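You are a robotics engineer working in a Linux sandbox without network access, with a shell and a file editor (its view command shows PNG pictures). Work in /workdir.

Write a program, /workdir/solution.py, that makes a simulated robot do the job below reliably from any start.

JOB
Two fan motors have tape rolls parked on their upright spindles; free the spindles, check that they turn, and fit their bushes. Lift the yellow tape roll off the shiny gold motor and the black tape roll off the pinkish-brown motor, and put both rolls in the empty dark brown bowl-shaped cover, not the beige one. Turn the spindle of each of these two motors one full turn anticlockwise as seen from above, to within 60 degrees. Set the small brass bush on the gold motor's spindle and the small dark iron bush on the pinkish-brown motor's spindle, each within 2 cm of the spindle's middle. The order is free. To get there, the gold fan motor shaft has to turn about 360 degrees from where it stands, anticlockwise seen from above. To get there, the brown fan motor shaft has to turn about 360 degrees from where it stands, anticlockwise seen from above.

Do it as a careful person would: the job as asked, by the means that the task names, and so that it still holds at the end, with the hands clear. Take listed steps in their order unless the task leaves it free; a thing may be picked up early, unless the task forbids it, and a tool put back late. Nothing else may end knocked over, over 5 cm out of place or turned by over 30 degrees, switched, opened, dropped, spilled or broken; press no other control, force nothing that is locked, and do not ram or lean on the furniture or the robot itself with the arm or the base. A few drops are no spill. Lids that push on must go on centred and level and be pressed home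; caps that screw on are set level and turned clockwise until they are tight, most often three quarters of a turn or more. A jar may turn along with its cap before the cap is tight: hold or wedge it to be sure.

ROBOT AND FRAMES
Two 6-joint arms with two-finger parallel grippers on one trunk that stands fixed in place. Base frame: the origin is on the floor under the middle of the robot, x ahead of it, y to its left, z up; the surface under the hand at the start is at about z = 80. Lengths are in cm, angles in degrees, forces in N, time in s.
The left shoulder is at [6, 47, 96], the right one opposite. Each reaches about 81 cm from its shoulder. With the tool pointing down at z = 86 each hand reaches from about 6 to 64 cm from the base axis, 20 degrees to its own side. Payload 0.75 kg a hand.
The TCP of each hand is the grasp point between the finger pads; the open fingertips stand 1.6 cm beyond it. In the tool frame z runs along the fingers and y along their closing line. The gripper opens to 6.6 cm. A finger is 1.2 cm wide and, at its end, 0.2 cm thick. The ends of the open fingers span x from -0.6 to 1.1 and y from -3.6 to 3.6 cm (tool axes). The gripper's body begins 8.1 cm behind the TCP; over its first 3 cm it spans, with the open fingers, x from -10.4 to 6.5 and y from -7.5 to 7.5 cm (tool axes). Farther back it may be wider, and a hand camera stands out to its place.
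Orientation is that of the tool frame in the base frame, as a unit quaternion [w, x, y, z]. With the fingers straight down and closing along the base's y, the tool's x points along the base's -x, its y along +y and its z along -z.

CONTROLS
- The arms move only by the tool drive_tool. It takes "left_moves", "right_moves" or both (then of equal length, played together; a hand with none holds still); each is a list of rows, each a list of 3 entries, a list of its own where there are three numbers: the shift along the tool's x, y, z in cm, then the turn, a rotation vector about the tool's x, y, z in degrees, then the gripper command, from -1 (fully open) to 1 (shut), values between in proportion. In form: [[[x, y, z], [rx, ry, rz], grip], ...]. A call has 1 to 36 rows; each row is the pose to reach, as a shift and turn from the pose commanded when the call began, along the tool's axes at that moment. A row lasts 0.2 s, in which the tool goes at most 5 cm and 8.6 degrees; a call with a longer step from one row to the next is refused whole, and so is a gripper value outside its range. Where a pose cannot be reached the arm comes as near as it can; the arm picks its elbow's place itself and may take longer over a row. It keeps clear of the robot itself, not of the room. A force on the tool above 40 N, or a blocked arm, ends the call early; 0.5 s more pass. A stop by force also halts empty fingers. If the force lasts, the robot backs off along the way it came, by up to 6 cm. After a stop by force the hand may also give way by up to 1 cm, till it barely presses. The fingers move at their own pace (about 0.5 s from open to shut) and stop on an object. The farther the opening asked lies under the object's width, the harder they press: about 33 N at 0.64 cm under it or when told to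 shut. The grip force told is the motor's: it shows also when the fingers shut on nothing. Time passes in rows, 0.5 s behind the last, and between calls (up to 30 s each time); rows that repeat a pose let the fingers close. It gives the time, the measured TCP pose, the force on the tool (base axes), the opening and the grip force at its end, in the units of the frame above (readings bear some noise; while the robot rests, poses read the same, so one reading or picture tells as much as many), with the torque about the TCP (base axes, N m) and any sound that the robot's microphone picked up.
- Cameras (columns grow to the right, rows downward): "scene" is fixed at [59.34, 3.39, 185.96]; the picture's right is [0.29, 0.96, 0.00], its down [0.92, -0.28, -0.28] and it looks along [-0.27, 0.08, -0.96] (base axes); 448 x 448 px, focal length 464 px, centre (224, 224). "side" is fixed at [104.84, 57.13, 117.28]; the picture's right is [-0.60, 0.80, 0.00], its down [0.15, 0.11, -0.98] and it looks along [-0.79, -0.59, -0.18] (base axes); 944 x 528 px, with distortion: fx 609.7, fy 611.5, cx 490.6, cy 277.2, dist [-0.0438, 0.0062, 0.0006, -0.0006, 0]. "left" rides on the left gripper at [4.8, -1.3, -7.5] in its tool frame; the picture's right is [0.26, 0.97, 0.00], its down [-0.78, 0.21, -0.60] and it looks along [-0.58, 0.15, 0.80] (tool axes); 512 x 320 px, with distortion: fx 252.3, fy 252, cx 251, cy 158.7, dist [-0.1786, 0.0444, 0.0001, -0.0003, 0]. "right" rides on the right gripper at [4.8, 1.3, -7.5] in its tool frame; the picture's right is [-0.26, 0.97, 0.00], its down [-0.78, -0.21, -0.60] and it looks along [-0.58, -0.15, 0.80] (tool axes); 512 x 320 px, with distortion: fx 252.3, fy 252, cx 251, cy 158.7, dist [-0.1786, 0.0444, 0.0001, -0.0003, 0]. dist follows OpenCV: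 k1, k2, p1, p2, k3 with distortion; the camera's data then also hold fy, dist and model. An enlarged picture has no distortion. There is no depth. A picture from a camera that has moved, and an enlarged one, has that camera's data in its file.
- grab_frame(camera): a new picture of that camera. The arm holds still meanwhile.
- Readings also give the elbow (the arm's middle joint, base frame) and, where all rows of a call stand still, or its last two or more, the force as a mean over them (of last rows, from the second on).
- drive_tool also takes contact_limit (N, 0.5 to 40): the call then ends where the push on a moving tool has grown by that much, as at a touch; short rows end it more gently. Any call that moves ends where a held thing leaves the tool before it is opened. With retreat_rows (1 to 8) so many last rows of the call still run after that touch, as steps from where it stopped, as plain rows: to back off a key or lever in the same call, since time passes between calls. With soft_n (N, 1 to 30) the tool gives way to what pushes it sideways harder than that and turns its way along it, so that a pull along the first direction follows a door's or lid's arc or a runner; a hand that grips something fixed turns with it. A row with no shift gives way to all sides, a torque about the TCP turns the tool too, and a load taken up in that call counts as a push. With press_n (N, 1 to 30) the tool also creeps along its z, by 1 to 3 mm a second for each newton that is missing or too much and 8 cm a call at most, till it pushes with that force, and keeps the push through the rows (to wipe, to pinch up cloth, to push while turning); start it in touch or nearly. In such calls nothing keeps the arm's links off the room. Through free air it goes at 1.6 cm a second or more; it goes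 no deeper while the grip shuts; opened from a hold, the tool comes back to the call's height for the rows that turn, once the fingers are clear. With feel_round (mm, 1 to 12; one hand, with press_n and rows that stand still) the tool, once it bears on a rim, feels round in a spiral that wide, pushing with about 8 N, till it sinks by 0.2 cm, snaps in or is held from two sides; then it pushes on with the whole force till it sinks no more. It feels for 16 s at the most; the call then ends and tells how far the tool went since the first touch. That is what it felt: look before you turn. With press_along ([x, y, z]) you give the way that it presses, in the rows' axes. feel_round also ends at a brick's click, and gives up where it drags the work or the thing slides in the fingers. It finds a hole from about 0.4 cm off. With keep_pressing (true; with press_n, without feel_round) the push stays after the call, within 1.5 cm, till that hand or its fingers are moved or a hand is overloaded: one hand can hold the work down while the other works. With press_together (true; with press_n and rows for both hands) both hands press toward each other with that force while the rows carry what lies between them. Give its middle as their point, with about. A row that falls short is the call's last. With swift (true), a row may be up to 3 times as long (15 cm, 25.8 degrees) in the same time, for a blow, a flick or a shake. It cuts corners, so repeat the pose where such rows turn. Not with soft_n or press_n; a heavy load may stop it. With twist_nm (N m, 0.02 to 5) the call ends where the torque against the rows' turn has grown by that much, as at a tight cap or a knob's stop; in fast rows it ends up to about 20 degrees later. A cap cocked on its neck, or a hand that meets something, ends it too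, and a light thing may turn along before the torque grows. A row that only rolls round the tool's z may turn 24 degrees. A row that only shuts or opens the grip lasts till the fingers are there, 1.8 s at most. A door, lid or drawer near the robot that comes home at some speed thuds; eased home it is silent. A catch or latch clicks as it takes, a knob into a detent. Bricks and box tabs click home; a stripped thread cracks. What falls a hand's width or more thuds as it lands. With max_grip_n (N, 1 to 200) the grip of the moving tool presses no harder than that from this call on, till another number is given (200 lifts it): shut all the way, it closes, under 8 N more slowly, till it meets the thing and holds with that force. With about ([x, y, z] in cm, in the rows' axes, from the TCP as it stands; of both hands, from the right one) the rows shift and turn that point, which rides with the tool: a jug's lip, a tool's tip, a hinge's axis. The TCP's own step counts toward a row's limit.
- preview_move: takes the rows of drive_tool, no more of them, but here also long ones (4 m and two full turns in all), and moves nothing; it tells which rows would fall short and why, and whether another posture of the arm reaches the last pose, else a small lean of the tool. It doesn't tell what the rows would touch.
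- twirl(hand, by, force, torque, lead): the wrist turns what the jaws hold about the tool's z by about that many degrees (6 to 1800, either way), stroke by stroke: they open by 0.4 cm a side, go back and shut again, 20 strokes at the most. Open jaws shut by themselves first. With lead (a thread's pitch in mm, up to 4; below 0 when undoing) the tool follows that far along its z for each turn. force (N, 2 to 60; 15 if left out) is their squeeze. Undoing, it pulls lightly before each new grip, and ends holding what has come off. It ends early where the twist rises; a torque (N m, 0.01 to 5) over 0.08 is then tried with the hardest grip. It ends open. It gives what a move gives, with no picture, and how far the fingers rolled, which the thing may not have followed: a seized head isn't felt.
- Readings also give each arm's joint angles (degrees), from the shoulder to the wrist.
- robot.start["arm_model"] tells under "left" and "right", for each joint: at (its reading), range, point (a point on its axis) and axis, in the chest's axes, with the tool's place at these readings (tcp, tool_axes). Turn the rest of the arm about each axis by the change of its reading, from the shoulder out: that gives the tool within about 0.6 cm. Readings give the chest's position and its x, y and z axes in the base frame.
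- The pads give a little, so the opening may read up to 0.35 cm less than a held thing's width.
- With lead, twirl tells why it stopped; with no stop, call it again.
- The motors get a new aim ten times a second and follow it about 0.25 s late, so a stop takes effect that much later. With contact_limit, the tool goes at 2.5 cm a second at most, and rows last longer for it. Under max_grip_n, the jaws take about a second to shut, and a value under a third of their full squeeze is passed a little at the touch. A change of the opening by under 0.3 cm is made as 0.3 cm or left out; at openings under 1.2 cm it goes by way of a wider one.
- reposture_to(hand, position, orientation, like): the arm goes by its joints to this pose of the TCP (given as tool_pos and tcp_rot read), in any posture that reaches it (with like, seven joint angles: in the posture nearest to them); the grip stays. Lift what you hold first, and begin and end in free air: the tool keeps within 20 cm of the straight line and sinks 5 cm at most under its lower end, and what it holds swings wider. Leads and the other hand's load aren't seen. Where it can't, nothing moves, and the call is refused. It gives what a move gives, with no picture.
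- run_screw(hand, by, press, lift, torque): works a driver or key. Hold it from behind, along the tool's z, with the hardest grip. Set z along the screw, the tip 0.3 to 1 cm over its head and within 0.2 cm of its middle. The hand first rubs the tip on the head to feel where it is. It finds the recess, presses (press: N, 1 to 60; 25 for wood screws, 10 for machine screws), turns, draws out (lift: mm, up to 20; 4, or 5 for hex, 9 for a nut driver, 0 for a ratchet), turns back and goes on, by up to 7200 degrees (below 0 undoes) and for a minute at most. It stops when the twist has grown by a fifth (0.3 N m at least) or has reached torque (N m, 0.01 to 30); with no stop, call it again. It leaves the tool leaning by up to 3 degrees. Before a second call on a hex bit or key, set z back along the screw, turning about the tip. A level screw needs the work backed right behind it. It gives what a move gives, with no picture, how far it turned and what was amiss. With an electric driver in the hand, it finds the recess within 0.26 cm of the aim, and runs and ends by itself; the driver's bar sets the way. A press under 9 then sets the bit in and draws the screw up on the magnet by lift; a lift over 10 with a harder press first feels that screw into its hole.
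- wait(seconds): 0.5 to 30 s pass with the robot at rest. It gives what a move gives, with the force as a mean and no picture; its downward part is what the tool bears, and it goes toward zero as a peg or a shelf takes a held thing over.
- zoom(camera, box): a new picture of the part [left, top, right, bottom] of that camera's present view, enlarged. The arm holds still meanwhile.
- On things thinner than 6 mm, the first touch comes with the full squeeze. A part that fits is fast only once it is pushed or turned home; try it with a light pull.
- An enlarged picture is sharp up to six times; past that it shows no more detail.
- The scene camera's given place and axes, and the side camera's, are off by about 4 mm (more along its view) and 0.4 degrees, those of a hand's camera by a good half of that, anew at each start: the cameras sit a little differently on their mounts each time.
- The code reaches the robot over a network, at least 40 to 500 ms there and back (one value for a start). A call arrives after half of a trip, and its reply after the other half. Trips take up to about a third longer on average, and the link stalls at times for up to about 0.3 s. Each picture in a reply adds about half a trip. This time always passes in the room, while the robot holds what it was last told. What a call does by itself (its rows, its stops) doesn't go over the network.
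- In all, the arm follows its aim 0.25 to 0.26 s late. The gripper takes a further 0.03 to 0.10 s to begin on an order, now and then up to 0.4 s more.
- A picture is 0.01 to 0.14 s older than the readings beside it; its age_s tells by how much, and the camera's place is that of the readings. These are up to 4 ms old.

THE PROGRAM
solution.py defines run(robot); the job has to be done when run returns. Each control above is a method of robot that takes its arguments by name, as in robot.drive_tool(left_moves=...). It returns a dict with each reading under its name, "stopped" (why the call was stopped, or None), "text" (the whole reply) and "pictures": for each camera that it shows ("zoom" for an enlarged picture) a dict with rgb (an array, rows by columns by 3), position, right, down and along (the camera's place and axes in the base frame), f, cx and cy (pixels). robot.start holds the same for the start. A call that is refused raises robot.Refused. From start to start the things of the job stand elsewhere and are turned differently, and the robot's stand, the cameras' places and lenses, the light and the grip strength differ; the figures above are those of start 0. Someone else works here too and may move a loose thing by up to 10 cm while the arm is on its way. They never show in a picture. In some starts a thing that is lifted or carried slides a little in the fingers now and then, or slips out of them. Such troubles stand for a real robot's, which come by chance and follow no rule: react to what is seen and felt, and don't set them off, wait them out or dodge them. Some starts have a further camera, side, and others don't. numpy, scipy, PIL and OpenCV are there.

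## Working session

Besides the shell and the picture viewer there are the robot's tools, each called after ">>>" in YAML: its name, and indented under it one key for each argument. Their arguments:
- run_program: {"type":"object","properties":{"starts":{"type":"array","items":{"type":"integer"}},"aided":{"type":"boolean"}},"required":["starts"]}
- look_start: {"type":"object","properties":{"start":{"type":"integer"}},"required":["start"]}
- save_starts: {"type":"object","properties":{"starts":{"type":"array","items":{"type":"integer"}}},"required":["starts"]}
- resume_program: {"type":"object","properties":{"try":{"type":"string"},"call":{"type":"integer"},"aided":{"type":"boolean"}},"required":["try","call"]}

Start 0 reads:
time: 0.0
left_tool_pos: [30.87, 17.45, 112.26]
left_tcp_rot: [-0.002, 0.0, 1.0, 0.004]
left_contact_force: [1.0, 0.0, 0.4]
left_wrist_torque: [-0.02, 0.03, 0.0]
left_gripper_width: 6.6
left_grasp_force: 0.0
left_joint angles: [50.0, 7.3, 0.0, 68.8, 0.0, 104.5, 49.9]
left_elbow: [12.19, 39.61, 125.0]
right_tool_pos: [28.13, -7.18, 112.09]
right_tcp_rot: [-0.003, -0.001, 1.0, -0.006]
right_contact_force: [0.4, -0.3, -0.3]
right_wrist_torque: [-0.01, -0.01, -0.05]
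right_gripper_width: 6.6
right_grasp_force: 0.0
right_joint angles: [60.9, 25.1, 0.0, 42.5, 0.1, 113.2, 60.8]
right_elbow: [14.8, -31.21, 120.59]
chest position: [0.01, 0.01, 95.99]
chest axes: [[1.0, 0.0, 0.0], [0.0, 1.0, 0.0], [0.0, 0.0, 1.0]]
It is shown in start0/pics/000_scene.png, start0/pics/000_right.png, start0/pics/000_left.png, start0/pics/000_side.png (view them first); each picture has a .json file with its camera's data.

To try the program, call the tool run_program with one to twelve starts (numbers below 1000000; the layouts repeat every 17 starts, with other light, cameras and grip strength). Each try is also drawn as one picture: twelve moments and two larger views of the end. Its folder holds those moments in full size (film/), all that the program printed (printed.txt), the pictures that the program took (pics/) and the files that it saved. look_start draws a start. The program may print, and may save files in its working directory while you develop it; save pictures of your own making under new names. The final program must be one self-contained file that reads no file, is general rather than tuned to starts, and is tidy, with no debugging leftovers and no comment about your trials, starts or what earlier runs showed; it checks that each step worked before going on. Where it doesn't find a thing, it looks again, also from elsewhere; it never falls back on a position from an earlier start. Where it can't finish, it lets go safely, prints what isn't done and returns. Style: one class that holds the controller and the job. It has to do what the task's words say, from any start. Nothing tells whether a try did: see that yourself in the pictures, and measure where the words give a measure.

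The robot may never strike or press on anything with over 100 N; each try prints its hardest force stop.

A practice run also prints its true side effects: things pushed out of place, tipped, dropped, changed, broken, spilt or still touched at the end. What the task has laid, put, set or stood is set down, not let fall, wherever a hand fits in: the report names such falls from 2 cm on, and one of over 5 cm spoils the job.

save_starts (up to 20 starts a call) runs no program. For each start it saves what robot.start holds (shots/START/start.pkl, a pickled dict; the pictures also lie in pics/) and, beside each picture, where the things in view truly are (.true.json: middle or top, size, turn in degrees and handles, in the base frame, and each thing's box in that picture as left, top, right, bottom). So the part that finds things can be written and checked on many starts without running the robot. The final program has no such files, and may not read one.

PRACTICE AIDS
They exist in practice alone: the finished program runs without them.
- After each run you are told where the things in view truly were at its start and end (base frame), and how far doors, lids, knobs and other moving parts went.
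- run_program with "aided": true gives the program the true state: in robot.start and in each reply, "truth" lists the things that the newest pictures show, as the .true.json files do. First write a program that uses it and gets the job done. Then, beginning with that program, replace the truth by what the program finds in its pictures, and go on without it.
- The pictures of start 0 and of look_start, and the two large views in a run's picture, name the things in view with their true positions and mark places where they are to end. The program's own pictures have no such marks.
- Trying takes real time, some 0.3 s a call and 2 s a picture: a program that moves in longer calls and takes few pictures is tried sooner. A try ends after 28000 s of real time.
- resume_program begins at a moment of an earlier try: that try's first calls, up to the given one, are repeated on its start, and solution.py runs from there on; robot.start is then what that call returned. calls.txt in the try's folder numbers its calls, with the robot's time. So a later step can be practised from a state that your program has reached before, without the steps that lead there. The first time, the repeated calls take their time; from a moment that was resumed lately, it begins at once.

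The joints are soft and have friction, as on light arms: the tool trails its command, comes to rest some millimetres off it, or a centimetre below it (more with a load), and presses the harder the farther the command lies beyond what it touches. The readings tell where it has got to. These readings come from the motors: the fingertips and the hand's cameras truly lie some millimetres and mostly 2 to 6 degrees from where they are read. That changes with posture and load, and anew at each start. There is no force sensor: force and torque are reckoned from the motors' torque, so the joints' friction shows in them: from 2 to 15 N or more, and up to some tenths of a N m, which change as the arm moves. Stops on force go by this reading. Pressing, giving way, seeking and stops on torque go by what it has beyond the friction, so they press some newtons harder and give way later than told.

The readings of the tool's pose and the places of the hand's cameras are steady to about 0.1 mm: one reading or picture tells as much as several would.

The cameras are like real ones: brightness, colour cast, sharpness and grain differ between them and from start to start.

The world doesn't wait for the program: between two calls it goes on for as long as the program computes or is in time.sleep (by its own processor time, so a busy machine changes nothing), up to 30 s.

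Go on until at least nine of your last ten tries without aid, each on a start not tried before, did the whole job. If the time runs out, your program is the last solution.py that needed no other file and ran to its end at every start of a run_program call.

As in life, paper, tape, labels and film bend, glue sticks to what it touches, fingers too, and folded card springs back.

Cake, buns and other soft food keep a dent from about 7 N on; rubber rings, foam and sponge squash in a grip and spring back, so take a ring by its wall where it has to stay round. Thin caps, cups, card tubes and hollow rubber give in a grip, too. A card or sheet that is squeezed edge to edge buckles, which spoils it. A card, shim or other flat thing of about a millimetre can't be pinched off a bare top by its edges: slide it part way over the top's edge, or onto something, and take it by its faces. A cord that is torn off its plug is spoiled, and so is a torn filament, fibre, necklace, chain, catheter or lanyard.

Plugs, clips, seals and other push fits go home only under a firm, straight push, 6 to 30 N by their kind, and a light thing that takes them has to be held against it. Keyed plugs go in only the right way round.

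```bash
cd /workdir; ls -laR . | head -50; cat start0/pics/*.json; nproc; free -g; python3 -V; pip list 2>/dev/null
```

```text
.:
total 16
drwxr-xr-x  4 agent agent 4096 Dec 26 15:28 .
drwxr-xr-x 22 root  root  4096 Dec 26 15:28 ..
drwxr-xr-x  2 agent agent 4096 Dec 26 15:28 pics
drwxr-xr-x  3 agent agent 4096 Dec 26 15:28 start0

./pics:
total 8
drwxr-xr-x 2 agent agent 4096 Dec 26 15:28 .
drwxr-xr-x 4 agent agent 4096 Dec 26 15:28 ..

./start0:
total 12
drwxr-xr-x 3 agent agent 4096 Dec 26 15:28 .
drwxr-xr-x 4 agent agent 4096 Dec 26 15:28 ..
drwxr-xr-x 2 agent agent 4096 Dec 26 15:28 pics

./start0/pics:
total 1528
drwxr-xr-x 2 agent agent   4096 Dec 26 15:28 .
drwxr-xr-x 3 agent agent   4096 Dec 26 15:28 ..
-rw-r--r-- 1 agent agent    275 Jan  1  1970 000_left.json
-rw-r--r-- 1 agent agent 285243 Jan  1  1970 000_left.png
-rw-r--r-- 1 agent agent    274 Jan  1  1970 000_right.json
-rw-r--r-- 1 agent agent 220171 Jan  1  1970 000_right.png
-rw-r--r-- 1 agent agent    193 Jan  1  1970 000_scene.json
-rw-r--r-- 1 agent agent 384738 Jan  1  1970 000_scene.png
-rw-r--r-- 1 agent agent    273 Jan  1  1970 000_side.json
-rw-r--r-- 1 agent agent 644331 Jan  1  1970 000_side.png
{"position": [26.08, 16.09, 119.86], "right": [-0.2554, 0.9668, 0.0088], "down": [0.7788, 0.2003, 0.5944], "along": [0.5729, 0.1587, -0.8041], "f": 252.3, "cx": 251.0, "cy": 158.7, "fy": 252.0, "dist": [-0.1786, 0.0444, 0.0001, -0.0003, 0], "model": "radial", "age_s": 0.066}{"position": [23.3, -5.89, 119.59], "right": [0.2554, 0.9668, -0.0136], "down": [0.78, -0.1977, 0.5937], "along": [0.5713, -0.1622, -0.8045], "f": 252.3, "cx": 251.0, "cy": 158.7, "fy": 252.0, "dist": [-0.1786, 0.0444, 0.0001, -0.0003, 0], "model": "radial", "age_s": 0.086}{"position": [59.34, 3.39, 185.96], "right": [0.2947, 0.9556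, 0.0], "down": [0.9171, -0.2829, -0.281], "along": [-0.2685, 0.0828, -0.9597], "f": 464.1, "cx": 224.0, "cy": 224.0, "age_s": 0.076}{"position": [104.84, 57.13, 117.28], "right": [-0.601, 0.7992, 0.0], "down": [0.147, 0.1105, -0.9829], "along": [-0.7856, -0.5908, -0.1839], "f": 609.7, "cx": 490.6, "cy": 277.2, "fy": 611.5, "dist": [-0.0438, 0.0062, 0.0006, -0.0006, 0], "model": "radial", "age_s": 0.09}2
               total        used        free      shared  buff/cache   available
Mem:               3           0           3           0           0           3
Swap:              0           0           0
Python 3.13.15
```

View /workdir/start0/pics/000_scene.png

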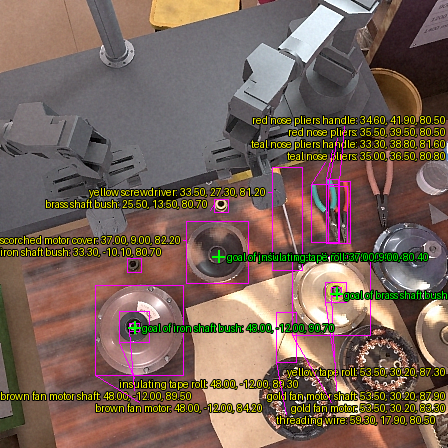

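View /workdir/start0/pics/000_right.png

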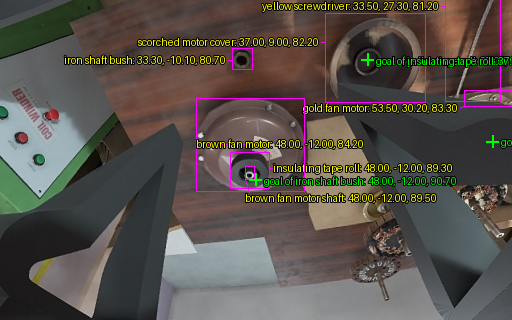

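View /workdir/start0/pics/000_left.png

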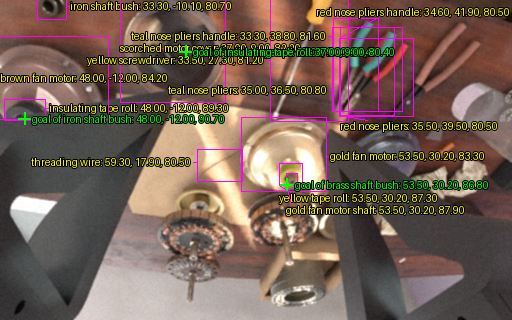

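View /workdir/start0/pics/000_side.png

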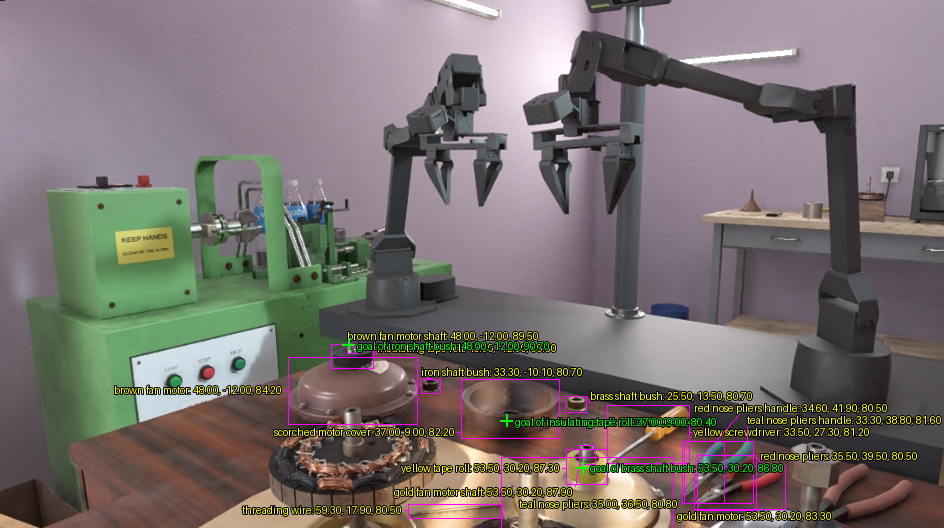

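>>> save_starts:
  starts: [0,1,2,3,4,5,6,7,8,9,10,11,12,13,14,15,16]

```text
shots/0: start.pkl, pics/000_scene.true.json, pics/000_right.true.json, pics/000_left.true.json, pics/000_side.true.json
shots/1: start.pkl, pics/000_scene.true.json, pics/000_right.true.json, pics/000_left.true.json, pics/000_side.true.json
shots/2: start.pkl, pics/000_scene.true.json, pics/000_right.true.json, pics/000_left.true.json, pics/000_side.true.json
shots/3: start.pkl, pics/000_scene.true.json, pics/000_right.true.json, pics/000_left.true.json, pics/000_side.true.json
shots/4: start.pkl, pics/000_scene.true.json, pics/000_right.true.json, pics/000_left.true.json, pics/000_side.true.json
shots/5: start.pkl, pics/000_scene.true.json, pics/000_right.true.json, pics/000_left.true.json, pics/000_side.true.json
shots/6: start.pkl, pics/000_scene.true.json, pics/000_right.true.json, pics/000_left.true.json, pics/000_side.true.json
shots/7: start.pkl, pics/000_scene.true.json, pics/000_right.true.json, pics/000_left.true.json, pics/000_side.true.json
shots/8: start.pkl, pics/000_scene.true.json, pics/000_right.true.json, pics/000_left.true.json, pics/000_side.true.json
shots/9: start.pkl, pics/000_scene.true.json, pics/000_right.true.json, pics/000_left.true.json, pics/000_side.true.json
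shots/10: start.pkl, pics/000_scene.true.json, pics/000_right.true.json, pics/000_left.true.json, pics/000_side.true.json
shots/11: start.pkl, pics/000_scene.true.json, pics/000_right.true.json, pics/000_left.true.json, pics/000_side.true.json
shots/12: start.pkl, pics/000_scene.true.json, pics/000_right.true.json, pics/000_left.true.json, pics/000_side.true.json
shots/13: start.pkl, pics/000_scene.true.json, pics/000_right.true.json, pics/000_left.true.json, pics/000_side.true.json
shots/14: start.pkl, pics/000_scene.true.json, pics/000_right.true.json, pics/000_left.true.json, pics/000_side.true.json
shots/15: start.pkl, pics/000_scene.true.json, pics/000_right.true.json, pics/000_left.true.json, pics/000_side.true.json
shots/16: start.pkl, pics/000_scene.true.json, pics/000_right.true.json, pics/000_left.true.json, pics/000_side.true.json
```

```bash
cd /workdir; cat > mont.py <<'E'
import pickle,cv2,numpy as np,json,glob
ims=[]
for s in range(17):
    d=pickle.load(open(f'shots/{s}/start.pkl','rb'))
    im=d['pictures']['scene']['rgb'][:,:,::-1].copy()
    cv2.putText(im,str(s),(5,25),0,0.9,(0,255,0),2)
    ims.append(im)
    p=d['pictures']['scene']
    print(s,list(d['pictures']),im.shape,p['position'],p['f'],d['left_tool_pos'],d['right_tool_pos'],d['chest position'], d['arm_model']['left']['point'][1])
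    T={}
    for f in glob.glob(f'shots/{s}/pics/*.true.json'):
        for t in json.load(open(f))['things']: T[t['name']]=t
    for n in ['yellow tape roll','insulating tape roll','gold fan motor','brown fan motor','gold fan motor shaft','brown fan motor shaft','brass shaft bush','iron shaft bush','scorched motor cover','cover']:
        t=T.get(n,{})
        print('    ',n,t.get('centre',t.get('top')),t.get('size'),t.get('yaw'),t.get('foot_top_z'),t.get('handles'),t.get('pivot'))
    print('    others',[n for n in T])
ims.append(np.zeros_like(ims[0]))
for k in range(3):
    a=ims[k*6:k*6+6]
    cv2.imwrite(f'pics/m{k}.png',np.vstack([np.hstack(a[:3]),np.hstack(a[3:])]))
E
python3 mont.py | grep -v others | head -200
```

```text
0 ['scene', 'right', 'left', 'side'] (448, 448, 3) [ 59.34   3.39 185.96] 464.1 [30.87, 17.45, 112.26] [28.13, -7.18, 112.09] [0.01, 0.01, 95.99] [6.0, 47.0, 0.0]
     yellow tape roll [53.5, 30.2, 87.3] [4.0, 4.0, 1.8] -90.0 [86.4, 88.2] None None
     insulating tape roll [48.0, -12.0, 89.3] [6.0, 5.7, 1.8] -90.0 [88.4, 90.2] None None
     gold fan motor [53.5, 30.2, 83.3] [17.2, 17.2, 6.1] -70.0 [80.3, 86.4] None None
     brown fan motor [48.0, -12.0, 84.2] [19.0, 19.0, 8.4] -90.0 [80.0, 88.4] None None
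     gold fan motor shaft [53.5, 30.2, 87.9] None None None [[53.5, 30.2, 88.5]] [53.5, 30.2, 85.8]
     brown fan motor shaft [48.0, -12.0, 89.5] None None None [[48.0, -12.0, 89.6]] [48.0, -12.0, 87.8]
     brass shaft bush [25.5, 13.5, 80.7] [3.2, 3.2, 1.4] 94.0 [80.0, 81.4] None None
     iron shaft bush [33.3, -10.1, 80.7] [3.2, 3.2, 1.4] 64.0 [80.0, 81.4] None None
     scorched motor cover [37.0, 9.0, 82.2] [14.0, 13.3, 4.5] -90.0 [80.0, 84.5] None None
     cover [37.0, 9.0, 80.4] [7.1, 7.1] -90.0 None None None
1 ['scene', 'right', 'left', 'side'] (448, 448, 3) [ 56.33   9.74 188.56] 532.8 [31.47, 16.25, 112.27] [28.07, -7.54, 112.23] [-0.0, 0.0, 96.01] [6.0, 47.0, 0.0]
     yellow tape roll [58.5, 30.2, 87.3] [4.0, 4.0, 1.8] -90.0 [86.4, 88.2] None None
     insulating tape roll [53.0, -12.0, 89.3] [6.0, 5.7, 1.8] -90.0 [88.4, 90.2] None None
     gold fan motor [58.5, 30.2, 83.3] [17.2, 17.2, 6.1] -70.0 [80.3, 86.4] None None
     brown fan motor [53.0, -12.0, 84.2] [19.0, 19.0, 8.4] -90.0 [80.0, 88.4] None None
     gold fan motor shaft [58.5, 30.2, 87.9] None None None [[58.5, 30.2, 88.5]] [58.5, 30.2, 85.8]
     brown fan motor shaft [53.0, -12.0, 89.5] None None None [[53.0, -12.0, 89.6]] [53.0, -12.0, 87.8]
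     brass shaft bush [29.5, 16.3, 80.7] [3.2, 3.2, 1.4] -49.0 [80.0, 81.4] None None
     iron shaft bush [29.4, -11.1, 80.7] [3.2, 3.2, 1.4] 176.0 [80.0, 81.4] None None
     scorched motor cover [33.3, 4.5, 82.2] [14.0, 13.3, 4.5] 1.0 [80.0, 84.5] None None
     cover [33.3, 4.5, 80.4] [7.1, 7.1] 1.0 None None None
2 ['scene', 'right', 'left', 'side'] (448, 448, 3) [ 60.17   9.73 184.69] 515.9 [29.65, 19.43, 112.34] [28.07, -7.16, 112.11] [0.0, -0.02, 96.01] [6.0, 47.0, 0.0]
     yellow tape roll [53.5, 30.2, 87.3] [4.0, 4.0, 1.8] -90.0 [86.4, 88.2] None None
     insulating tape roll [48.0, -12.0, 89.3] [6.0, 5.7, 1.8] -90.0 [88.4, 90.2] None None
     gold fan motor [53.5, 30.2, 83.3] [17.2, 17.2, 6.1] -70.0 [80.3, 86.4] None None
     brown fan motor [48.0, -12.0, 84.2] [19.0, 19.0, 8.4] -90.0 [80.0, 88.4] None None
     gold fan motor shaft [53.5, 30.2, 87.9] None None None [[53.5, 30.2, 88.5]] [53.5, 30.2, 85.8]
     brown fan motor shaft [48.0, -12.0, 89.5] None None None [[48.0, -12.0, 89.6]] [48.0, -12.0, 87.8]
     brass shaft bush [34.9, 19.2, 80.7] [3.2, 3.2, 1.4] 8.0 [80.0, 81.4] None None
     iron shaft bush [22.9, -7.4, 80.7] [3.2, 3.2, 1.4] -179.0 [80.0, 81.4] None None
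     scorched motor cover [34.3, 7.2, 82.2] [14.0, 13.3, 4.5] -10.0 [80.0, 84.5] None None
     cover [34.3, 7.2, 80.4] [7.1, 7.1] -10.0 None None None
3 ['scene', 'right', 'left', 'side'] (448, 448, 3) [ 59.54  30.43 182.06] 569.5 [29.44, 19.8, 112.32] [27.6, -9.06, 112.16] [0.01, -0.0, 96.0] [6.0, 47.0, 0.0]
     yellow tape roll [53.5, 30.2, 87.3] [4.0, 4.0, 1.8] -90.0 [86.4, 88.2] None None
     insulating tape roll [48.0, -12.0, 89.3] [6.0, 5.7, 1.8] -90.0 [88.4, 90.2] None None
     gold fan motor [53.5, 30.2, 83.3] [17.2, 17.2, 6.1] -70.0 [80.3, 86.4] None None
     brown fan motor [48.0, -12.0, 84.2] [19.0, 19.0, 8.4] -90.0 [80.0, 88.4] None None
     gold fan motor shaft [53.5, 30.2, 87.9] None None None [[53.5, 30.2, 88.5]] [53.5, 30.2, 85.8]
     brown fan motor shaft [48.0, -12.0, 89.5] None None None [[48.0, -12.0, 89.6]] [48.0, -12.0, 87.8]
     brass shaft bush [36.4, 17.2, 80.7] [3.2, 3.2, 1.4] 91.0 [80.0, 81.4] None None
     iron shaft bush [22.8, -13.5, 80.7] [3.2, 3.2, 1.4] 2.0 [80.0, 81.4] None None
     scorched motor cover [30.8, 6.0, 82.2] [14.0, 13.3, 4.5] 5.0 [80.0, 84.5] None None
     cover [30.8, 6.0, 80.4] [7.1, 7.1] 5.0 None None None
4 ['scene', 'right', 'left', 'side'] (448, 448, 3) [ 59.18  12.31 186.56] 530.8 [30.19, 18.54, 112.19] [28.53, -5.29, 112.15] [-0.02, 0.01, 96.0] [6.0, 47.0, 0.0]
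     yellow tape roll [53.5, 30.2, 87.3] [4.0, 4.0, 1.8] -90.0 [86.4, 88.2] None None
     insulating tape roll [48.0, -12.0, 89.3] [6.0, 5.7, 1.8] -90.0 [88.4, 90.2] None None
     gold fan motor [53.5, 30.2, 83.3] [17.2, 17.2, 6.1] -70.0 [80.3, 86.4] None None
     brown fan motor [48.0, -12.0, 84.2] [19.0, 19.0, 8.4] -90.0 [80.0, 88.4] None None
     gold fan motor shaft [53.5, 30.2, 87.9] None None None [[53.5, 30.2, 88.5]] [53.5, 30.2, 85.8]
     brown fan motor shaft [48.0, -12.0, 89.5] None None None [[48.0, -12.0, 89.6]] [48.0, -12.0, 87.8]
     brass shaft bush [23.2, 9.7, 80.7] [3.2, 3.2, 1.4] -156.0 [80.0, 81.4] None None
     iron shaft bush [29.1, -1.9, 80.7] [3.2, 3.2, 1.4] -67.0 [80.0, 81.4] None None
     scorched motor cover [37.0, 9.0, 82.2] [14.0, 13.3, 4.5] -90.0 [80.0, 84.5] None None
     cover [37.0, 9.0, 80.4] [7.1, 7.1] -90.0 None None None
5 ['scene', 'right', 'left', 'side'] (448, 448, 3) [ 27.38  -9.07 195.61] 512.7 [29.87, 19.03, 114.52] [30.04, -47.02, 115.8] [-0.01, 0.0, 95.99] [6.0, 47.0, 0.0]
     yellow tape roll [53.5, 30.2, 87.3] [4.0, 4.0, 1.8] -90.0 [86.4, 88.2] None None
     insulating tape roll [48.0, -12.0, 89.3] [6.0, 5.7, 1.8] -90.0 [88.4, 90.2] None None
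     gold fan motor [53.5, 30.2, 83.3] [17.2, 17.2, 6.1] -70.0 [80.3, 86.4] None None
     brown fan motor [48.0, -12.0, 84.2] [19.0, 19.0, 8.4] -90.0 [80.0, 88.4] None None
     gold fan motor shaft [53.5, 30.2, 87.9] None None None [[53.5, 30.2, 88.5]] [53.5, 30.2, 85.8]
     brown fan motor shaft [48.0, -12.0, 89.5] None None None [[48.0, -12.0, 89.6]] [48.0, -12.0, 87.8]
     brass shaft bush [24.5, 15.5, 80.7] [3.2, 3.2, 1.4] 130.0 [80.0, 81.4] None None
     iron shaft bush [28.0, -11.7, 80.7] [3.2, 3.2, 1.4] -66.0 [80.0, 81.4] None None
     scorched motor cover [37.0, 9.0, 82.2] [14.0, 13.3, 4.5] -90.0 [80.0, 84.5] None None
     cover [37.0, 9.0, 80.4] [7.1, 7.1] -90.0 None None None
6 ['scene', 'right', 'left', 'side'] (448, 448, 3) [ 39.56  17.42 190.44] 359.0 [32.77, 26.05, 112.29] [27.71, -8.58, 112.11] [-0.01, 0.0, 96.01] [6.0, 47.0, 0.0]
     yellow tape roll [53.5, 30.2, 87.3] [4.0, 4.0, 1.8] -90.0 [86.4, 88.2] None None
     insulating tape roll [48.0, -12.0, 89.3] [6.0, 5.7, 1.8] -90.0 [88.4, 90.2] None None
     gold fan motor [53.5, 30.2, 83.3] [17.2, 17.2, 6.1] -70.0 [80.3, 86.4] None None
     brown fan motor [48.0, -12.0, 84.2] [19.0, 19.0, 8.4] -90.0 [80.0, 88.4] None None
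     gold fan motor shaft [53.5, 30.2, 87.9] None None None [[53.5, 30.2, 88.5]] [53.5, 30.2, 85.8]
     brown fan motor shaft [48.0, -12.0, 89.5] None None None [[48.0, -12.0, 89.6]] [48.0, -12.0, 87.8]
     brass shaft bush [22.8, 14.1, 80.7] [3.2, 3.2, 1.4] -48.0 [80.0, 81.4] None None
     iron shaft bush [30.6, -2.2, 80.7] [3.2, 3.2, 1.4] 176.0 [80.0, 81.4] None None
     scorched motor cover [37.0, 9.0, 82.2] [14.0, 13.3, 4.5] -90.0 [80.0, 84.5] None None
     cover [37.0, 9.0, 80.4] [7.1, 7.1] -90.0 None None None
7 ['scene', 'right', 'left', 'side'] (448, 448, 3) [ 64.86 -18.62 217.93] 615.4 [32.61, 26.27, 112.3] [28.85, -3.94, 112.07] [0.01, -0.01, 96.01] [6.0, 47.0, 0.0]
     yellow tape roll [53.5, 30.2, 87.3] [4.0, 4.0, 1.8] -90.0 [86.4, 88.2] None None
     insulating tape roll [48.0, -12.0, 89.3] [6.0, 5.7, 1.8] -90.0 [88.4, 90.2] None None
     gold fan motor [53.5, 30.2, 83.3] [17.2, 17.2, 6.1] -70.0 [80.3, 86.4] None None
     brown fan motor [48.0, -12.0, 84.2] [19.0, 19.0, 8.4] -90.0 [80.0, 88.4] None None
     gold fan motor shaft [53.5, 30.2, 87.9] None None None [[53.5, 30.2, 88.5]] [53.5, 30.2, 85.8]
     brown fan motor shaft [48.0, -12.0, 89.5] None None None [[48.0, -12.0, 89.6]] [48.0, -12.0, 87.8]
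     brass shaft bush [23.5, 19.2, 80.7] [3.2, 3.2, 1.4] 110.0 [80.0, 81.4] None None
     iron shaft bush [28.3, -9.6, 80.7] [3.2, 3.2, 1.4] -117.0 [80.0, 81.4] None None
     scorched motor cover [34.9, 6.1, 82.2] [14.0, 13.3, 4.5] 88.0 [80.0, 84.5] None None
     cover [34.9, 6.1, 80.4] [7.1, 7.1] 88.0 None None None
8 ['scene', 'right', 'left', 'side'] (448, 448, 3) [ 40.08  -6.82 187.16] 441.7 [28.66, 20.82, 112.27] [28.12, -7.14, 112.15] [0.02, 0.01, 96.0] [6.0, 47.0, 0.0]
     yellow tape roll [53.5, 30.2, 87.3] [4.0, 4.0, 1.8] -90.0 [86.4, 88.2] None None
     insulating tape roll [48.0, -12.0, 89.3] [6.0, 5.7, 1.8] -90.0 [88.4, 90.2] None None
     gold fan motor [53.5, 30.2, 83.3] [17.2, 17.2, 6.1] -70.0 [80.3, 86.4] None None
     brown fan motor [48.0, -12.0, 84.2] [19.0, 19.0, 8.4] -90.0 [80.0, 88.4] None None
     gold fan motor shaft [53.5, 30.2, 87.9] None None None [[53.5, 30.2, 88.5]] [53.5, 30.2, 85.8]
     brown fan motor shaft [48.0, -12.0, 89.5] None None None [[48.0, -12.0, 89.6]] [48.0, -12.0, 87.8]
     brass shaft bush [37.7, 21.3, 80.7] [3.2, 3.2, 1.4] 164.0 [80.0, 81.4] None None
     iron shaft bush [23.7, -19.1, 80.7] [3.2, 3.2, 1.4] 160.0 [80.0, 81.4] None None
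     scorched motor cover [35.4, 7.7, 82.2] [14.0, 13.3, 4.5] -21.0 [80.0, 84.5] None None
     cover [35.4, 7.7, 80.4] [7.1, 7.1] -21.0 None None None
9 ['scene', 'right', 'left', 'side'] (448, 448, 3) [ 72.12  20.18 194.41] 388.3 [22.41, 68.2, 111.61] [28.48, -5.71, 112.14] [0.0, 0.01, 96.02] [6.0, 47.0, 0.0]
     yellow tape roll [58.5, 30.2, 87.3] [4.0, 4.0, 1.8] -90.0 [86.4, 88.2] None None
     insulating tape roll [53.0, -12.0, 89.3] [6.0, 5.7, 1.8] -90.0 [88.4, 90.2] None None
     gold fan motor [58.5, 30.2, 83.3] [17.2, 17.2, 6.1] -70.0 [80.3, 86.4] None None
     brown fan motor [53.0, -12.0, 84.2] [19.0, 19.0, 8.4] -90.0 [80.0, 88.4] None None
     gold fan motor shaft [58.5, 30.2, 87.9] None None None [[58.5, 30.2, 88.5]] [58.5, 30.2, 85.8]
     brown fan motor shaft [53.0, -12.0, 89.5] None None None [[53.0, -12.0, 89.6]] [53.0, -12.0, 87.8]
     brass shaft bush [37.5, 20.2, 80.7] [3.2, 3.2, 1.4] 82.0 [80.0, 81.4] None None
     iron shaft bush [30.9, -8.5, 80.7] [3.2, 3.2, 1.4] 123.0 [80.0, 81.4] None None
     scorched motor cover [41.4, 7.7, 82.2] [14.0, 13.3, 4.5] -164.0 [80.0, 84.5] None None
     cover [41.4, 7.7, 80.4] [7.1, 7.1] -164.0 None None None
10 ['scene', 'right', 'left', 'side'] (448, 448, 3) [ 49.15  52.1  201.13] 388.8 [21.81, 68.72, 111.94] [30.06, -47.03, 115.88] [0.01, -0.0, 96.02] [6.0, 47.0, 0.0]
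     yellow tape roll [58.5, 30.2, 87.3] [4.0, 4.0, 1.8] -90.0 [86.4, 88.2] None None
     insulating tape roll [53.0, -12.0, 89.3] [6.0, 5.7, 1.8] -90.0 [88.4, 90.2] None None
     gold fan motor [58.5, 30.2, 83.3] [17.2, 17.2, 6.1] -70.0 [80.3, 86.4] None None
     brown fan motor [53.0, -12.0, 84.2] [19.0, 19.0, 8.4] -90.0 [80.0, 88.4] None None
     gold fan motor shaft [58.5, 30.2, 87.9] None None None [[58.5, 30.2, 88.5]] [58.5, 30.2, 85.8]
     brown fan motor shaft [53.0, -12.0, 89.5] None None None [[53.0, -12.0, 89.6]] [53.0, -12.0, 87.8]
     brass shaft bush [38.6, 21.0, 80.7] [3.2, 3.2, 1.4] -104.0 [80.0, 81.4] None None
     iron shaft bush [29.2, 1.9, 80.7] [3.2, 3.2, 1.4] -61.0 [80.0, 81.4] None None
     scorched motor cover None None None None None None
     cover [42.0, 9.0, 80.4] [7.1, 7.1] -90.0 None None None
11 ['scene', 'right', 'left', 'side'] (448, 448, 3) [ 58.49   1.07 222.16] 615.4 [31.02, 17.14, 112.25] [28.24, -6.65, 112.18] [-0.01, -0.01, 96.0] [6.0, 47.0, 0.0]
     yellow tape roll [53.5, 30.2, 87.3] [4.0, 4.0, 1.8] -90.0 [86.4, 88.2] None None
     insulating tape roll [48.0, -12.0, 89.3] [6.0, 5.7, 1.8] -90.0 [88.4, 90.2] None None
     gold fan motor [53.5, 30.2, 83.3] [17.2, 17.2, 6.1] -70.0 [80.3, 86.4] None None
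     brown fan motor [48.0, -12.0, 84.2] [19.0, 19.0, 8.4] -90.0 [80.0, 88.4] None None
     gold fan motor shaft [53.5, 30.2, 87.9] None None None [[53.5, 30.2, 88.5]] [53.5, 30.2, 85.8]
     brown fan motor shaft [48.0, -12.0, 89.5] None None None [[48.0, -12.0, 89.6]] [48.0, -12.0, 87.8]
     brass shaft bush [26.3, 12.3, 80.7] [3.2, 3.2, 1.4] 15.0 [80.0, 81.4] None None
     iron shaft bush [23.8, -15.6, 80.7] [3.2, 3.2, 1.4] -87.0 [80.0, 81.4] None None
     scorched motor cover [37.0, 9.0, 82.2] [14.0, 13.3, 4.5] -90.0 [80.0, 84.5] None None
     cover [37.0, 9.0, 80.4] [7.1, 7.1] -90.0 None None None
12 ['scene', 'right', 'left', 'side'] (448, 448, 3) [ 53.43 -10.15 183.63] 462.5 [32.62, 26.31, 112.29] [28.72, -4.27, 112.15] [0.0, 0.02, 96.0] [6.0, 47.0, 0.0]
     yellow tape roll [53.5, 35.2, 87.3] [4.0, 4.0, 1.8] -90.0 [86.4, 88.2] None None
     insulating tape roll [48.0, -7.0, 89.3] [6.0, 5.7, 1.8] -90.0 [88.4, 90.2] None None
     gold fan motor [53.5, 35.2, 83.3] [17.2, 17.2, 6.1] -70.0 [80.3, 86.4] None None
     brown fan motor [48.0, -7.0, 84.2] [19.0, 19.0, 8.4] -90.0 [80.0, 88.4] None None
     gold fan motor shaft [53.5, 35.2, 87.9] None None None [[53.5, 35.2, 88.5]] [53.5, 35.2, 85.8]
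     brown fan motor shaft [48.0, -7.0, 89.5] None None None [[48.0, -7.0, 89.6]] [48.0, -7.0, 87.8]
     brass shaft bush [27.2, 20.3, 80.7] [3.2, 3.2, 1.4] -15.0 [80.0, 81.4] None None
     iron shaft bush [22.1, 9.9, 80.7] [3.2, 3.2, 1.4] -1.0 [80.0, 81.4] None None
     scorched motor cover [37.6, 14.8, 82.2] [14.0, 13.3, 4.5] -94.0 [80.0, 84.5] None None
     cover [37.6, 14.8, 80.4] [7.1, 7.1] -94.0 None None None
13 ['scene', 'right', 'left', 'side'] (448, 448, 3) [ 47.95  11.62 189.11] 459.2 [32.18, 26.8, 112.34] [28.72, -4.24, 112.08] [-0.0, 0.0, 95.99] [6.0, 47.0, 0.0]
     yellow tape roll [53.5, 30.2, 87.3] [4.0, 4.0, 1.8] -90.0 [86.4, 88.2] None None
     insulating tape roll [48.0, -12.0, 89.3] [6.0, 5.7, 1.8] -90.0 [88.4, 90.2] None None
     gold fan motor [53.5, 30.2, 83.3] [17.2, 17.2, 6.1] -70.0 [80.3, 86.4] None None
     brown fan motor [48.0, -12.0, 84.2] [19.0, 19.0, 8.4] -90.0 [80.0, 88.4] None None
     gold fan motor shaft [53.5, 30.2, 87.9] None None None [[53.5, 30.2, 88.5]] [53.5, 30.2, 85.8]
     brown fan motor shaft [48.0, -12.0, 89.5] None None None [[48.0, -12.0, 89.6]] [48.0, -12.0, 87.8]
     brass shaft bush [24.8, 17.4, 80.7] [3.2, 3.2, 1.4] -35.0 [80.0, 81.4] None None
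     iron shaft bush [25.6, 7.8, 80.7] [3.2, 3.2, 1.4] 129.0 [80.0, 81.4] None None
     scorched motor cover [36.8, 6.3, 82.2] [14.0, 13.3, 4.5] -4.0 [80.0, 84.5] None None
     cover [36.8, 6.3, 80.4] [7.1, 7.1] -4.0 None None None
14 ['scene', 'right', 'left', 'side'] (448, 448, 3) [ 59.06  34.98 184.31] 506.3 [29.22, 20.18, 112.31] [28.55, -5.36, 112.13] [-0.0, 0.02, 96.01] [6.0, 47.0, 0.0]
     yellow tape roll [53.5, 35.2, 87.3] [4.0, 4.0, 1.8] -90.0 [86.4, 88.2] None None
     insulating tape roll [48.0, -7.0, 89.3] [6.0, 5.7, 1.8] -90.0 [88.4, 90.2] None None
     gold fan motor [53.5, 35.2, 83.3] [17.2, 17.2, 6.1] -70.0 [80.3, 86.4] None None
     brown fan motor [48.0, -7.0, 84.2] [19.0, 19.0, 8.4] -90.0 [80.0, 88.4] None None
     gold fan motor shaft [53.5, 35.2, 87.9] None None None [[53.5, 35.2, 88.5]] [53.5, 35.2, 85.8]
     brown fan motor shaft [48.0, -7.0, 89.5] None None None [[48.0, -7.0, 89.6]] [48.0, -7.0, 87.8]
     brass shaft bush [21.8, 21.2, 80.7] [3.2, 3.2, 1.4] 1.0 [80.0, 81.4] None None
     iron shaft bush [28.4, -7.7, 80.7] [3.2, 3.2, 1.4] -21.0 [80.0, 81.4] None None
     scorched motor cover [37.9, 14.5, 82.2] [14.0, 13.3, 4.5] -5.0 [80.0, 84.5] None None
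     cover [37.9, 14.5, 80.4] [7.1, 7.1] -5.0 None None None
15 ['scene', 'right', 'left', 'side'] (448, 448, 3) [ 46.43  19.56 200.47] 472.5 [23.08, 67.73, 111.46] [28.47, -5.83, 112.13] [0.01, 0.01, 96.01] [6.0, 47.0, 0.0]
     yellow tape roll [58.5, 30.2, 87.3] [4.0, 4.0, 1.8] -90.0 [86.4, 88.2] None None
     insulating tape roll [53.0, -12.0, 89.3] [6.0, 5.7, 1.8] -90.0 [88.4, 90.2] None None
     gold fan motor [58.5, 30.2, 83.3] [17.2, 17.2, 6.1] -70.0 [80.3, 86.4] None None
     brown fan motor [53.0, -12.0, 84.2] [19.0, 19.0, 8.4] -90.0 [80.0, 88.4] None None
     gold fan motor shaft [58.5, 30.2, 87.9] None None None [[58.5, 30.2, 88.5]] [58.5, 30.2, 85.8]
     brown fan motor shaft [53.0, -12.0, 89.5] None None None [[53.0, -12.0, 89.6]] [53.0, -12.0, 87.8]
     brass shaft bush [29.9, 6.9, 80.7] [3.2, 3.2, 1.4] 119.0 [80.0, 81.4] None None
     iron shaft bush [28.5, -11.9, 80.7] [3.2, 3.2, 1.4] 129.0 [80.0, 81.4] None None
     scorched motor cover [43.2, 9.0, 82.2] [14.0, 13.3, 4.5] 92.0 [80.0, 84.5] None None
     cover [43.2, 9.0, 80.4] [7.1, 7.1] 92.0 None None None
16 ['scene', 'right', 'left', 'side'] (448, 448, 3) [ 41.89  22.21 189.82] 414.5 [30.71, 17.81, 112.28] [28.71, -4.26, 112.06] [-0.01, 0.01, 96.0] [6.0, 47.0, 0.0]
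     yellow tape roll [58.5, 30.2, 87.3] [4.0, 4.0, 1.8] -90.0 [86.4, 88.2] None None
     insulating tape roll [53.0, -12.0, 89.3] [6.0, 5.7, 1.8] -90.0 [88.4, 90.2] None None
     gold fan motor [58.5, 30.2, 83.3] [17.2, 17.2, 6.1] -70.0 [80.3, 86.4] None None
     brown fan motor [53.0, -12.0, 84.2] [19.0, 19.0, 8.4] -90.0 [80.0, 88.4] None None
     gold fan motor shaft [58.5, 30.2, 87.9] None None None [[58.5, 30.2, 88.5]] [58.5, 30.2, 85.8]
     brown fan motor shaft [53.0, -12.0, 89.5] None None None [[53.0, -12.0, 89.6]] [53.0, -12.0, 87.8]
     brass shaft bush [28.8, 33.6, 80.7] [3.2, 3.2, 1.4] 43.0 [80.0, 81.4] None None
     iron shaft bush [32.6, -13.0, 80.7] [3.2, 3.2, 1.4] -179.0 [80.0, 81.4] None None
     scorched motor cover [33.1, 7.7, 82.2] [14.0, 13.3, 4.5] -165.0 [80.0, 84.5] None None
     cover [33.1, 7.7, 80.4] [7.1, 7.1] -165.0 None None None
```

View /workdir/pics/m0.png

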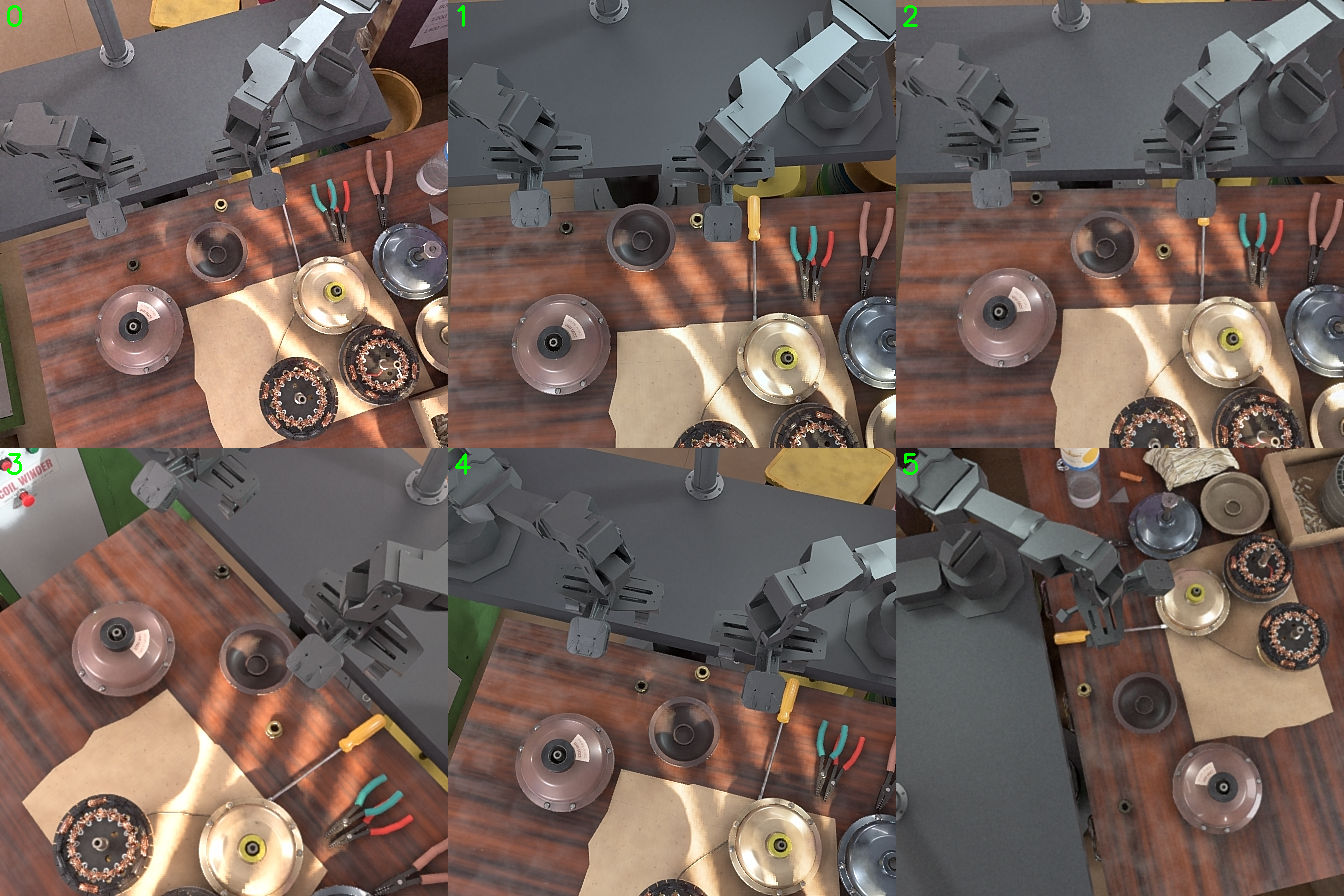

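View /workdir/pics/m1.png

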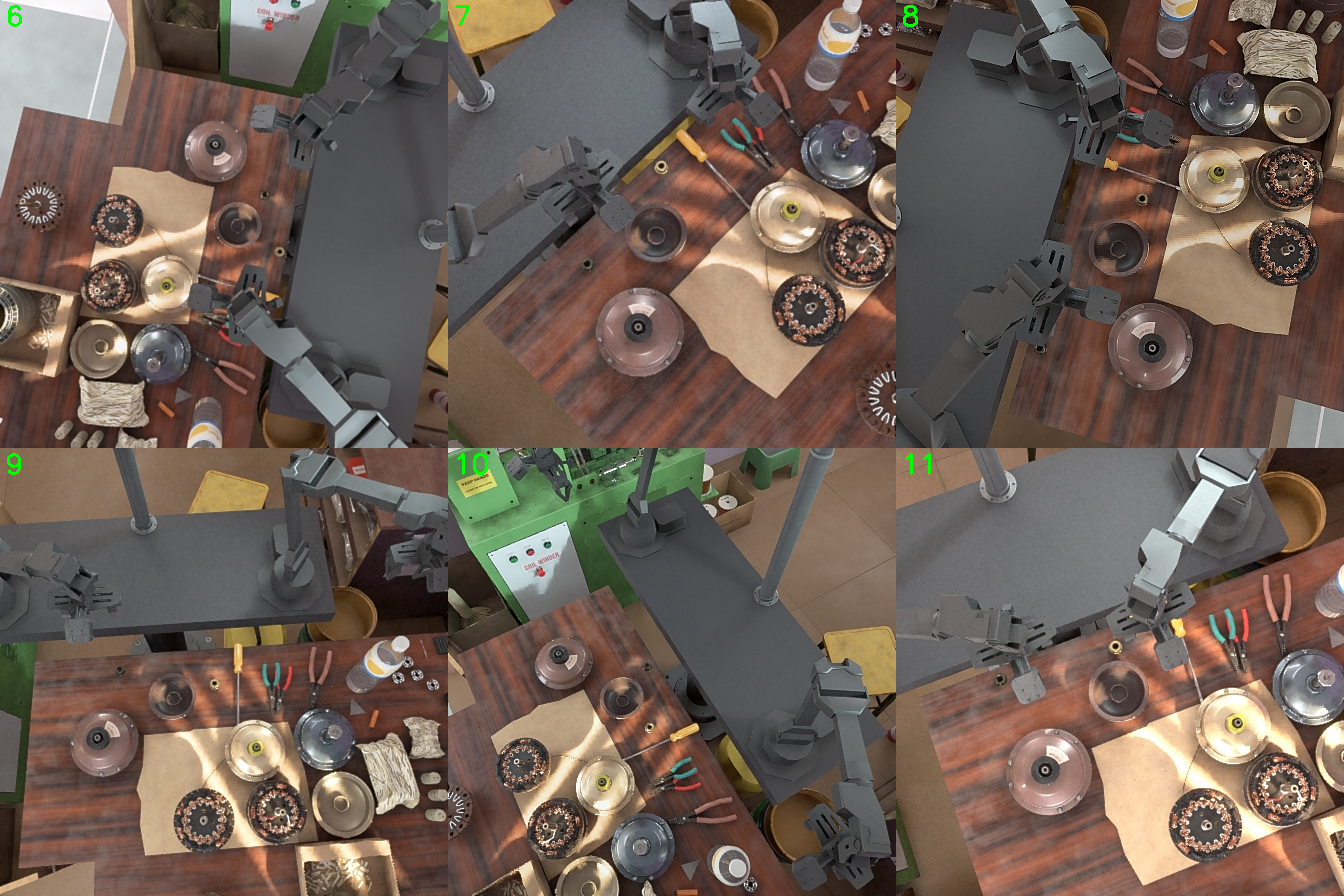

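View /workdir/pics/m2.png

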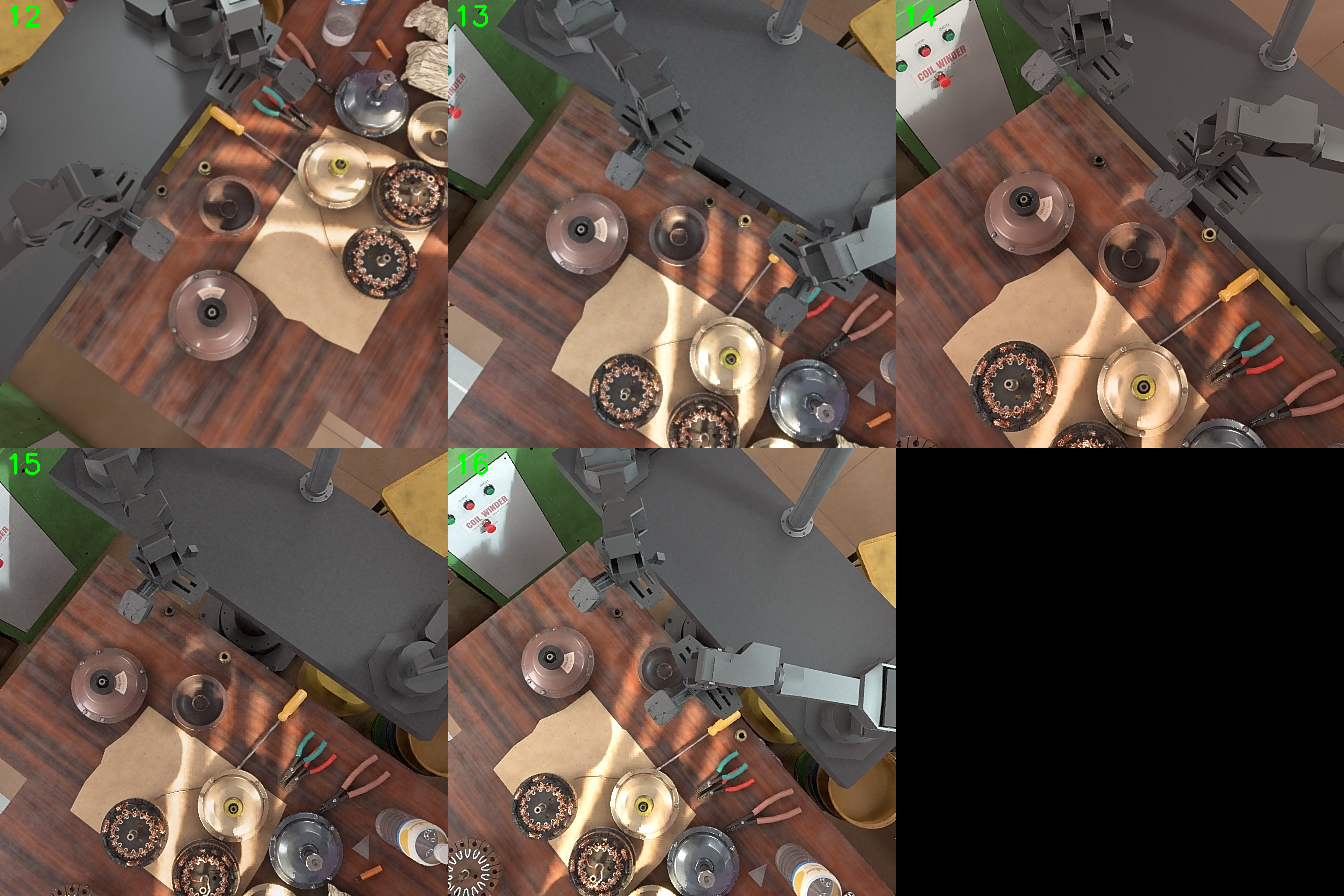

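```bash
cd /workdir; cat > solution.py <<'E'
import numpy as np, cv2, pickle
def proj(p,X):
    d=np.array(X,float)-p['position']
    x,y,z=d@p['right'],d@p['down'],d@p['along']
    x/=z;y/=z
    if 'dist' in p:
        k1,k2,p1,p2,k3=p['dist'];r2=x*x+y*y
        s=1+k1*r2+k2*r2*r2
        x,y=x*s,y*s
    return p['cx']+p['f']*x,p['cy']+p.get('fy',p['f'])*y
def run(robot):
    S=robot.start
    print(S.keys())
    T={t['name']:t for t in S['truth']} if isinstance(S['truth'],list) else S['truth']
    print(T.keys())
    for cam in ['scene','side']:
        p=S['pictures'][cam]
        for n,w in [('yellow tape roll',30),('insulating tape roll',35),('brass shaft bush',25),('iron shaft bush',25),('scorched motor cover',55)]:
            u,v=proj(p,T[n]['centre'])
            if cam=='side': w*=1.4
            r=robot.zoom(camera=cam,box=[int(u-w),int(v-w),int(u+w),min(int(v+w),p['rgb'].shape[0])])
            z=r['pictures']['zoom']
            print(cam,n,{k:(v if k!='rgb' else v.shape) for k,v in z.items()}, r.keys())
    r=robot.drive_tool(left_moves=[[[0,0,1],[0,0,0],-1]])
    print(r['text'],r['pictures'].keys(), r.keys())
    r=robot.preview_move(left_moves=[[[-50,0,10],[0,0,0],-1]])
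    print(r)
    print([m for m in dir(robot)])
E
```

```text
(no output)
```

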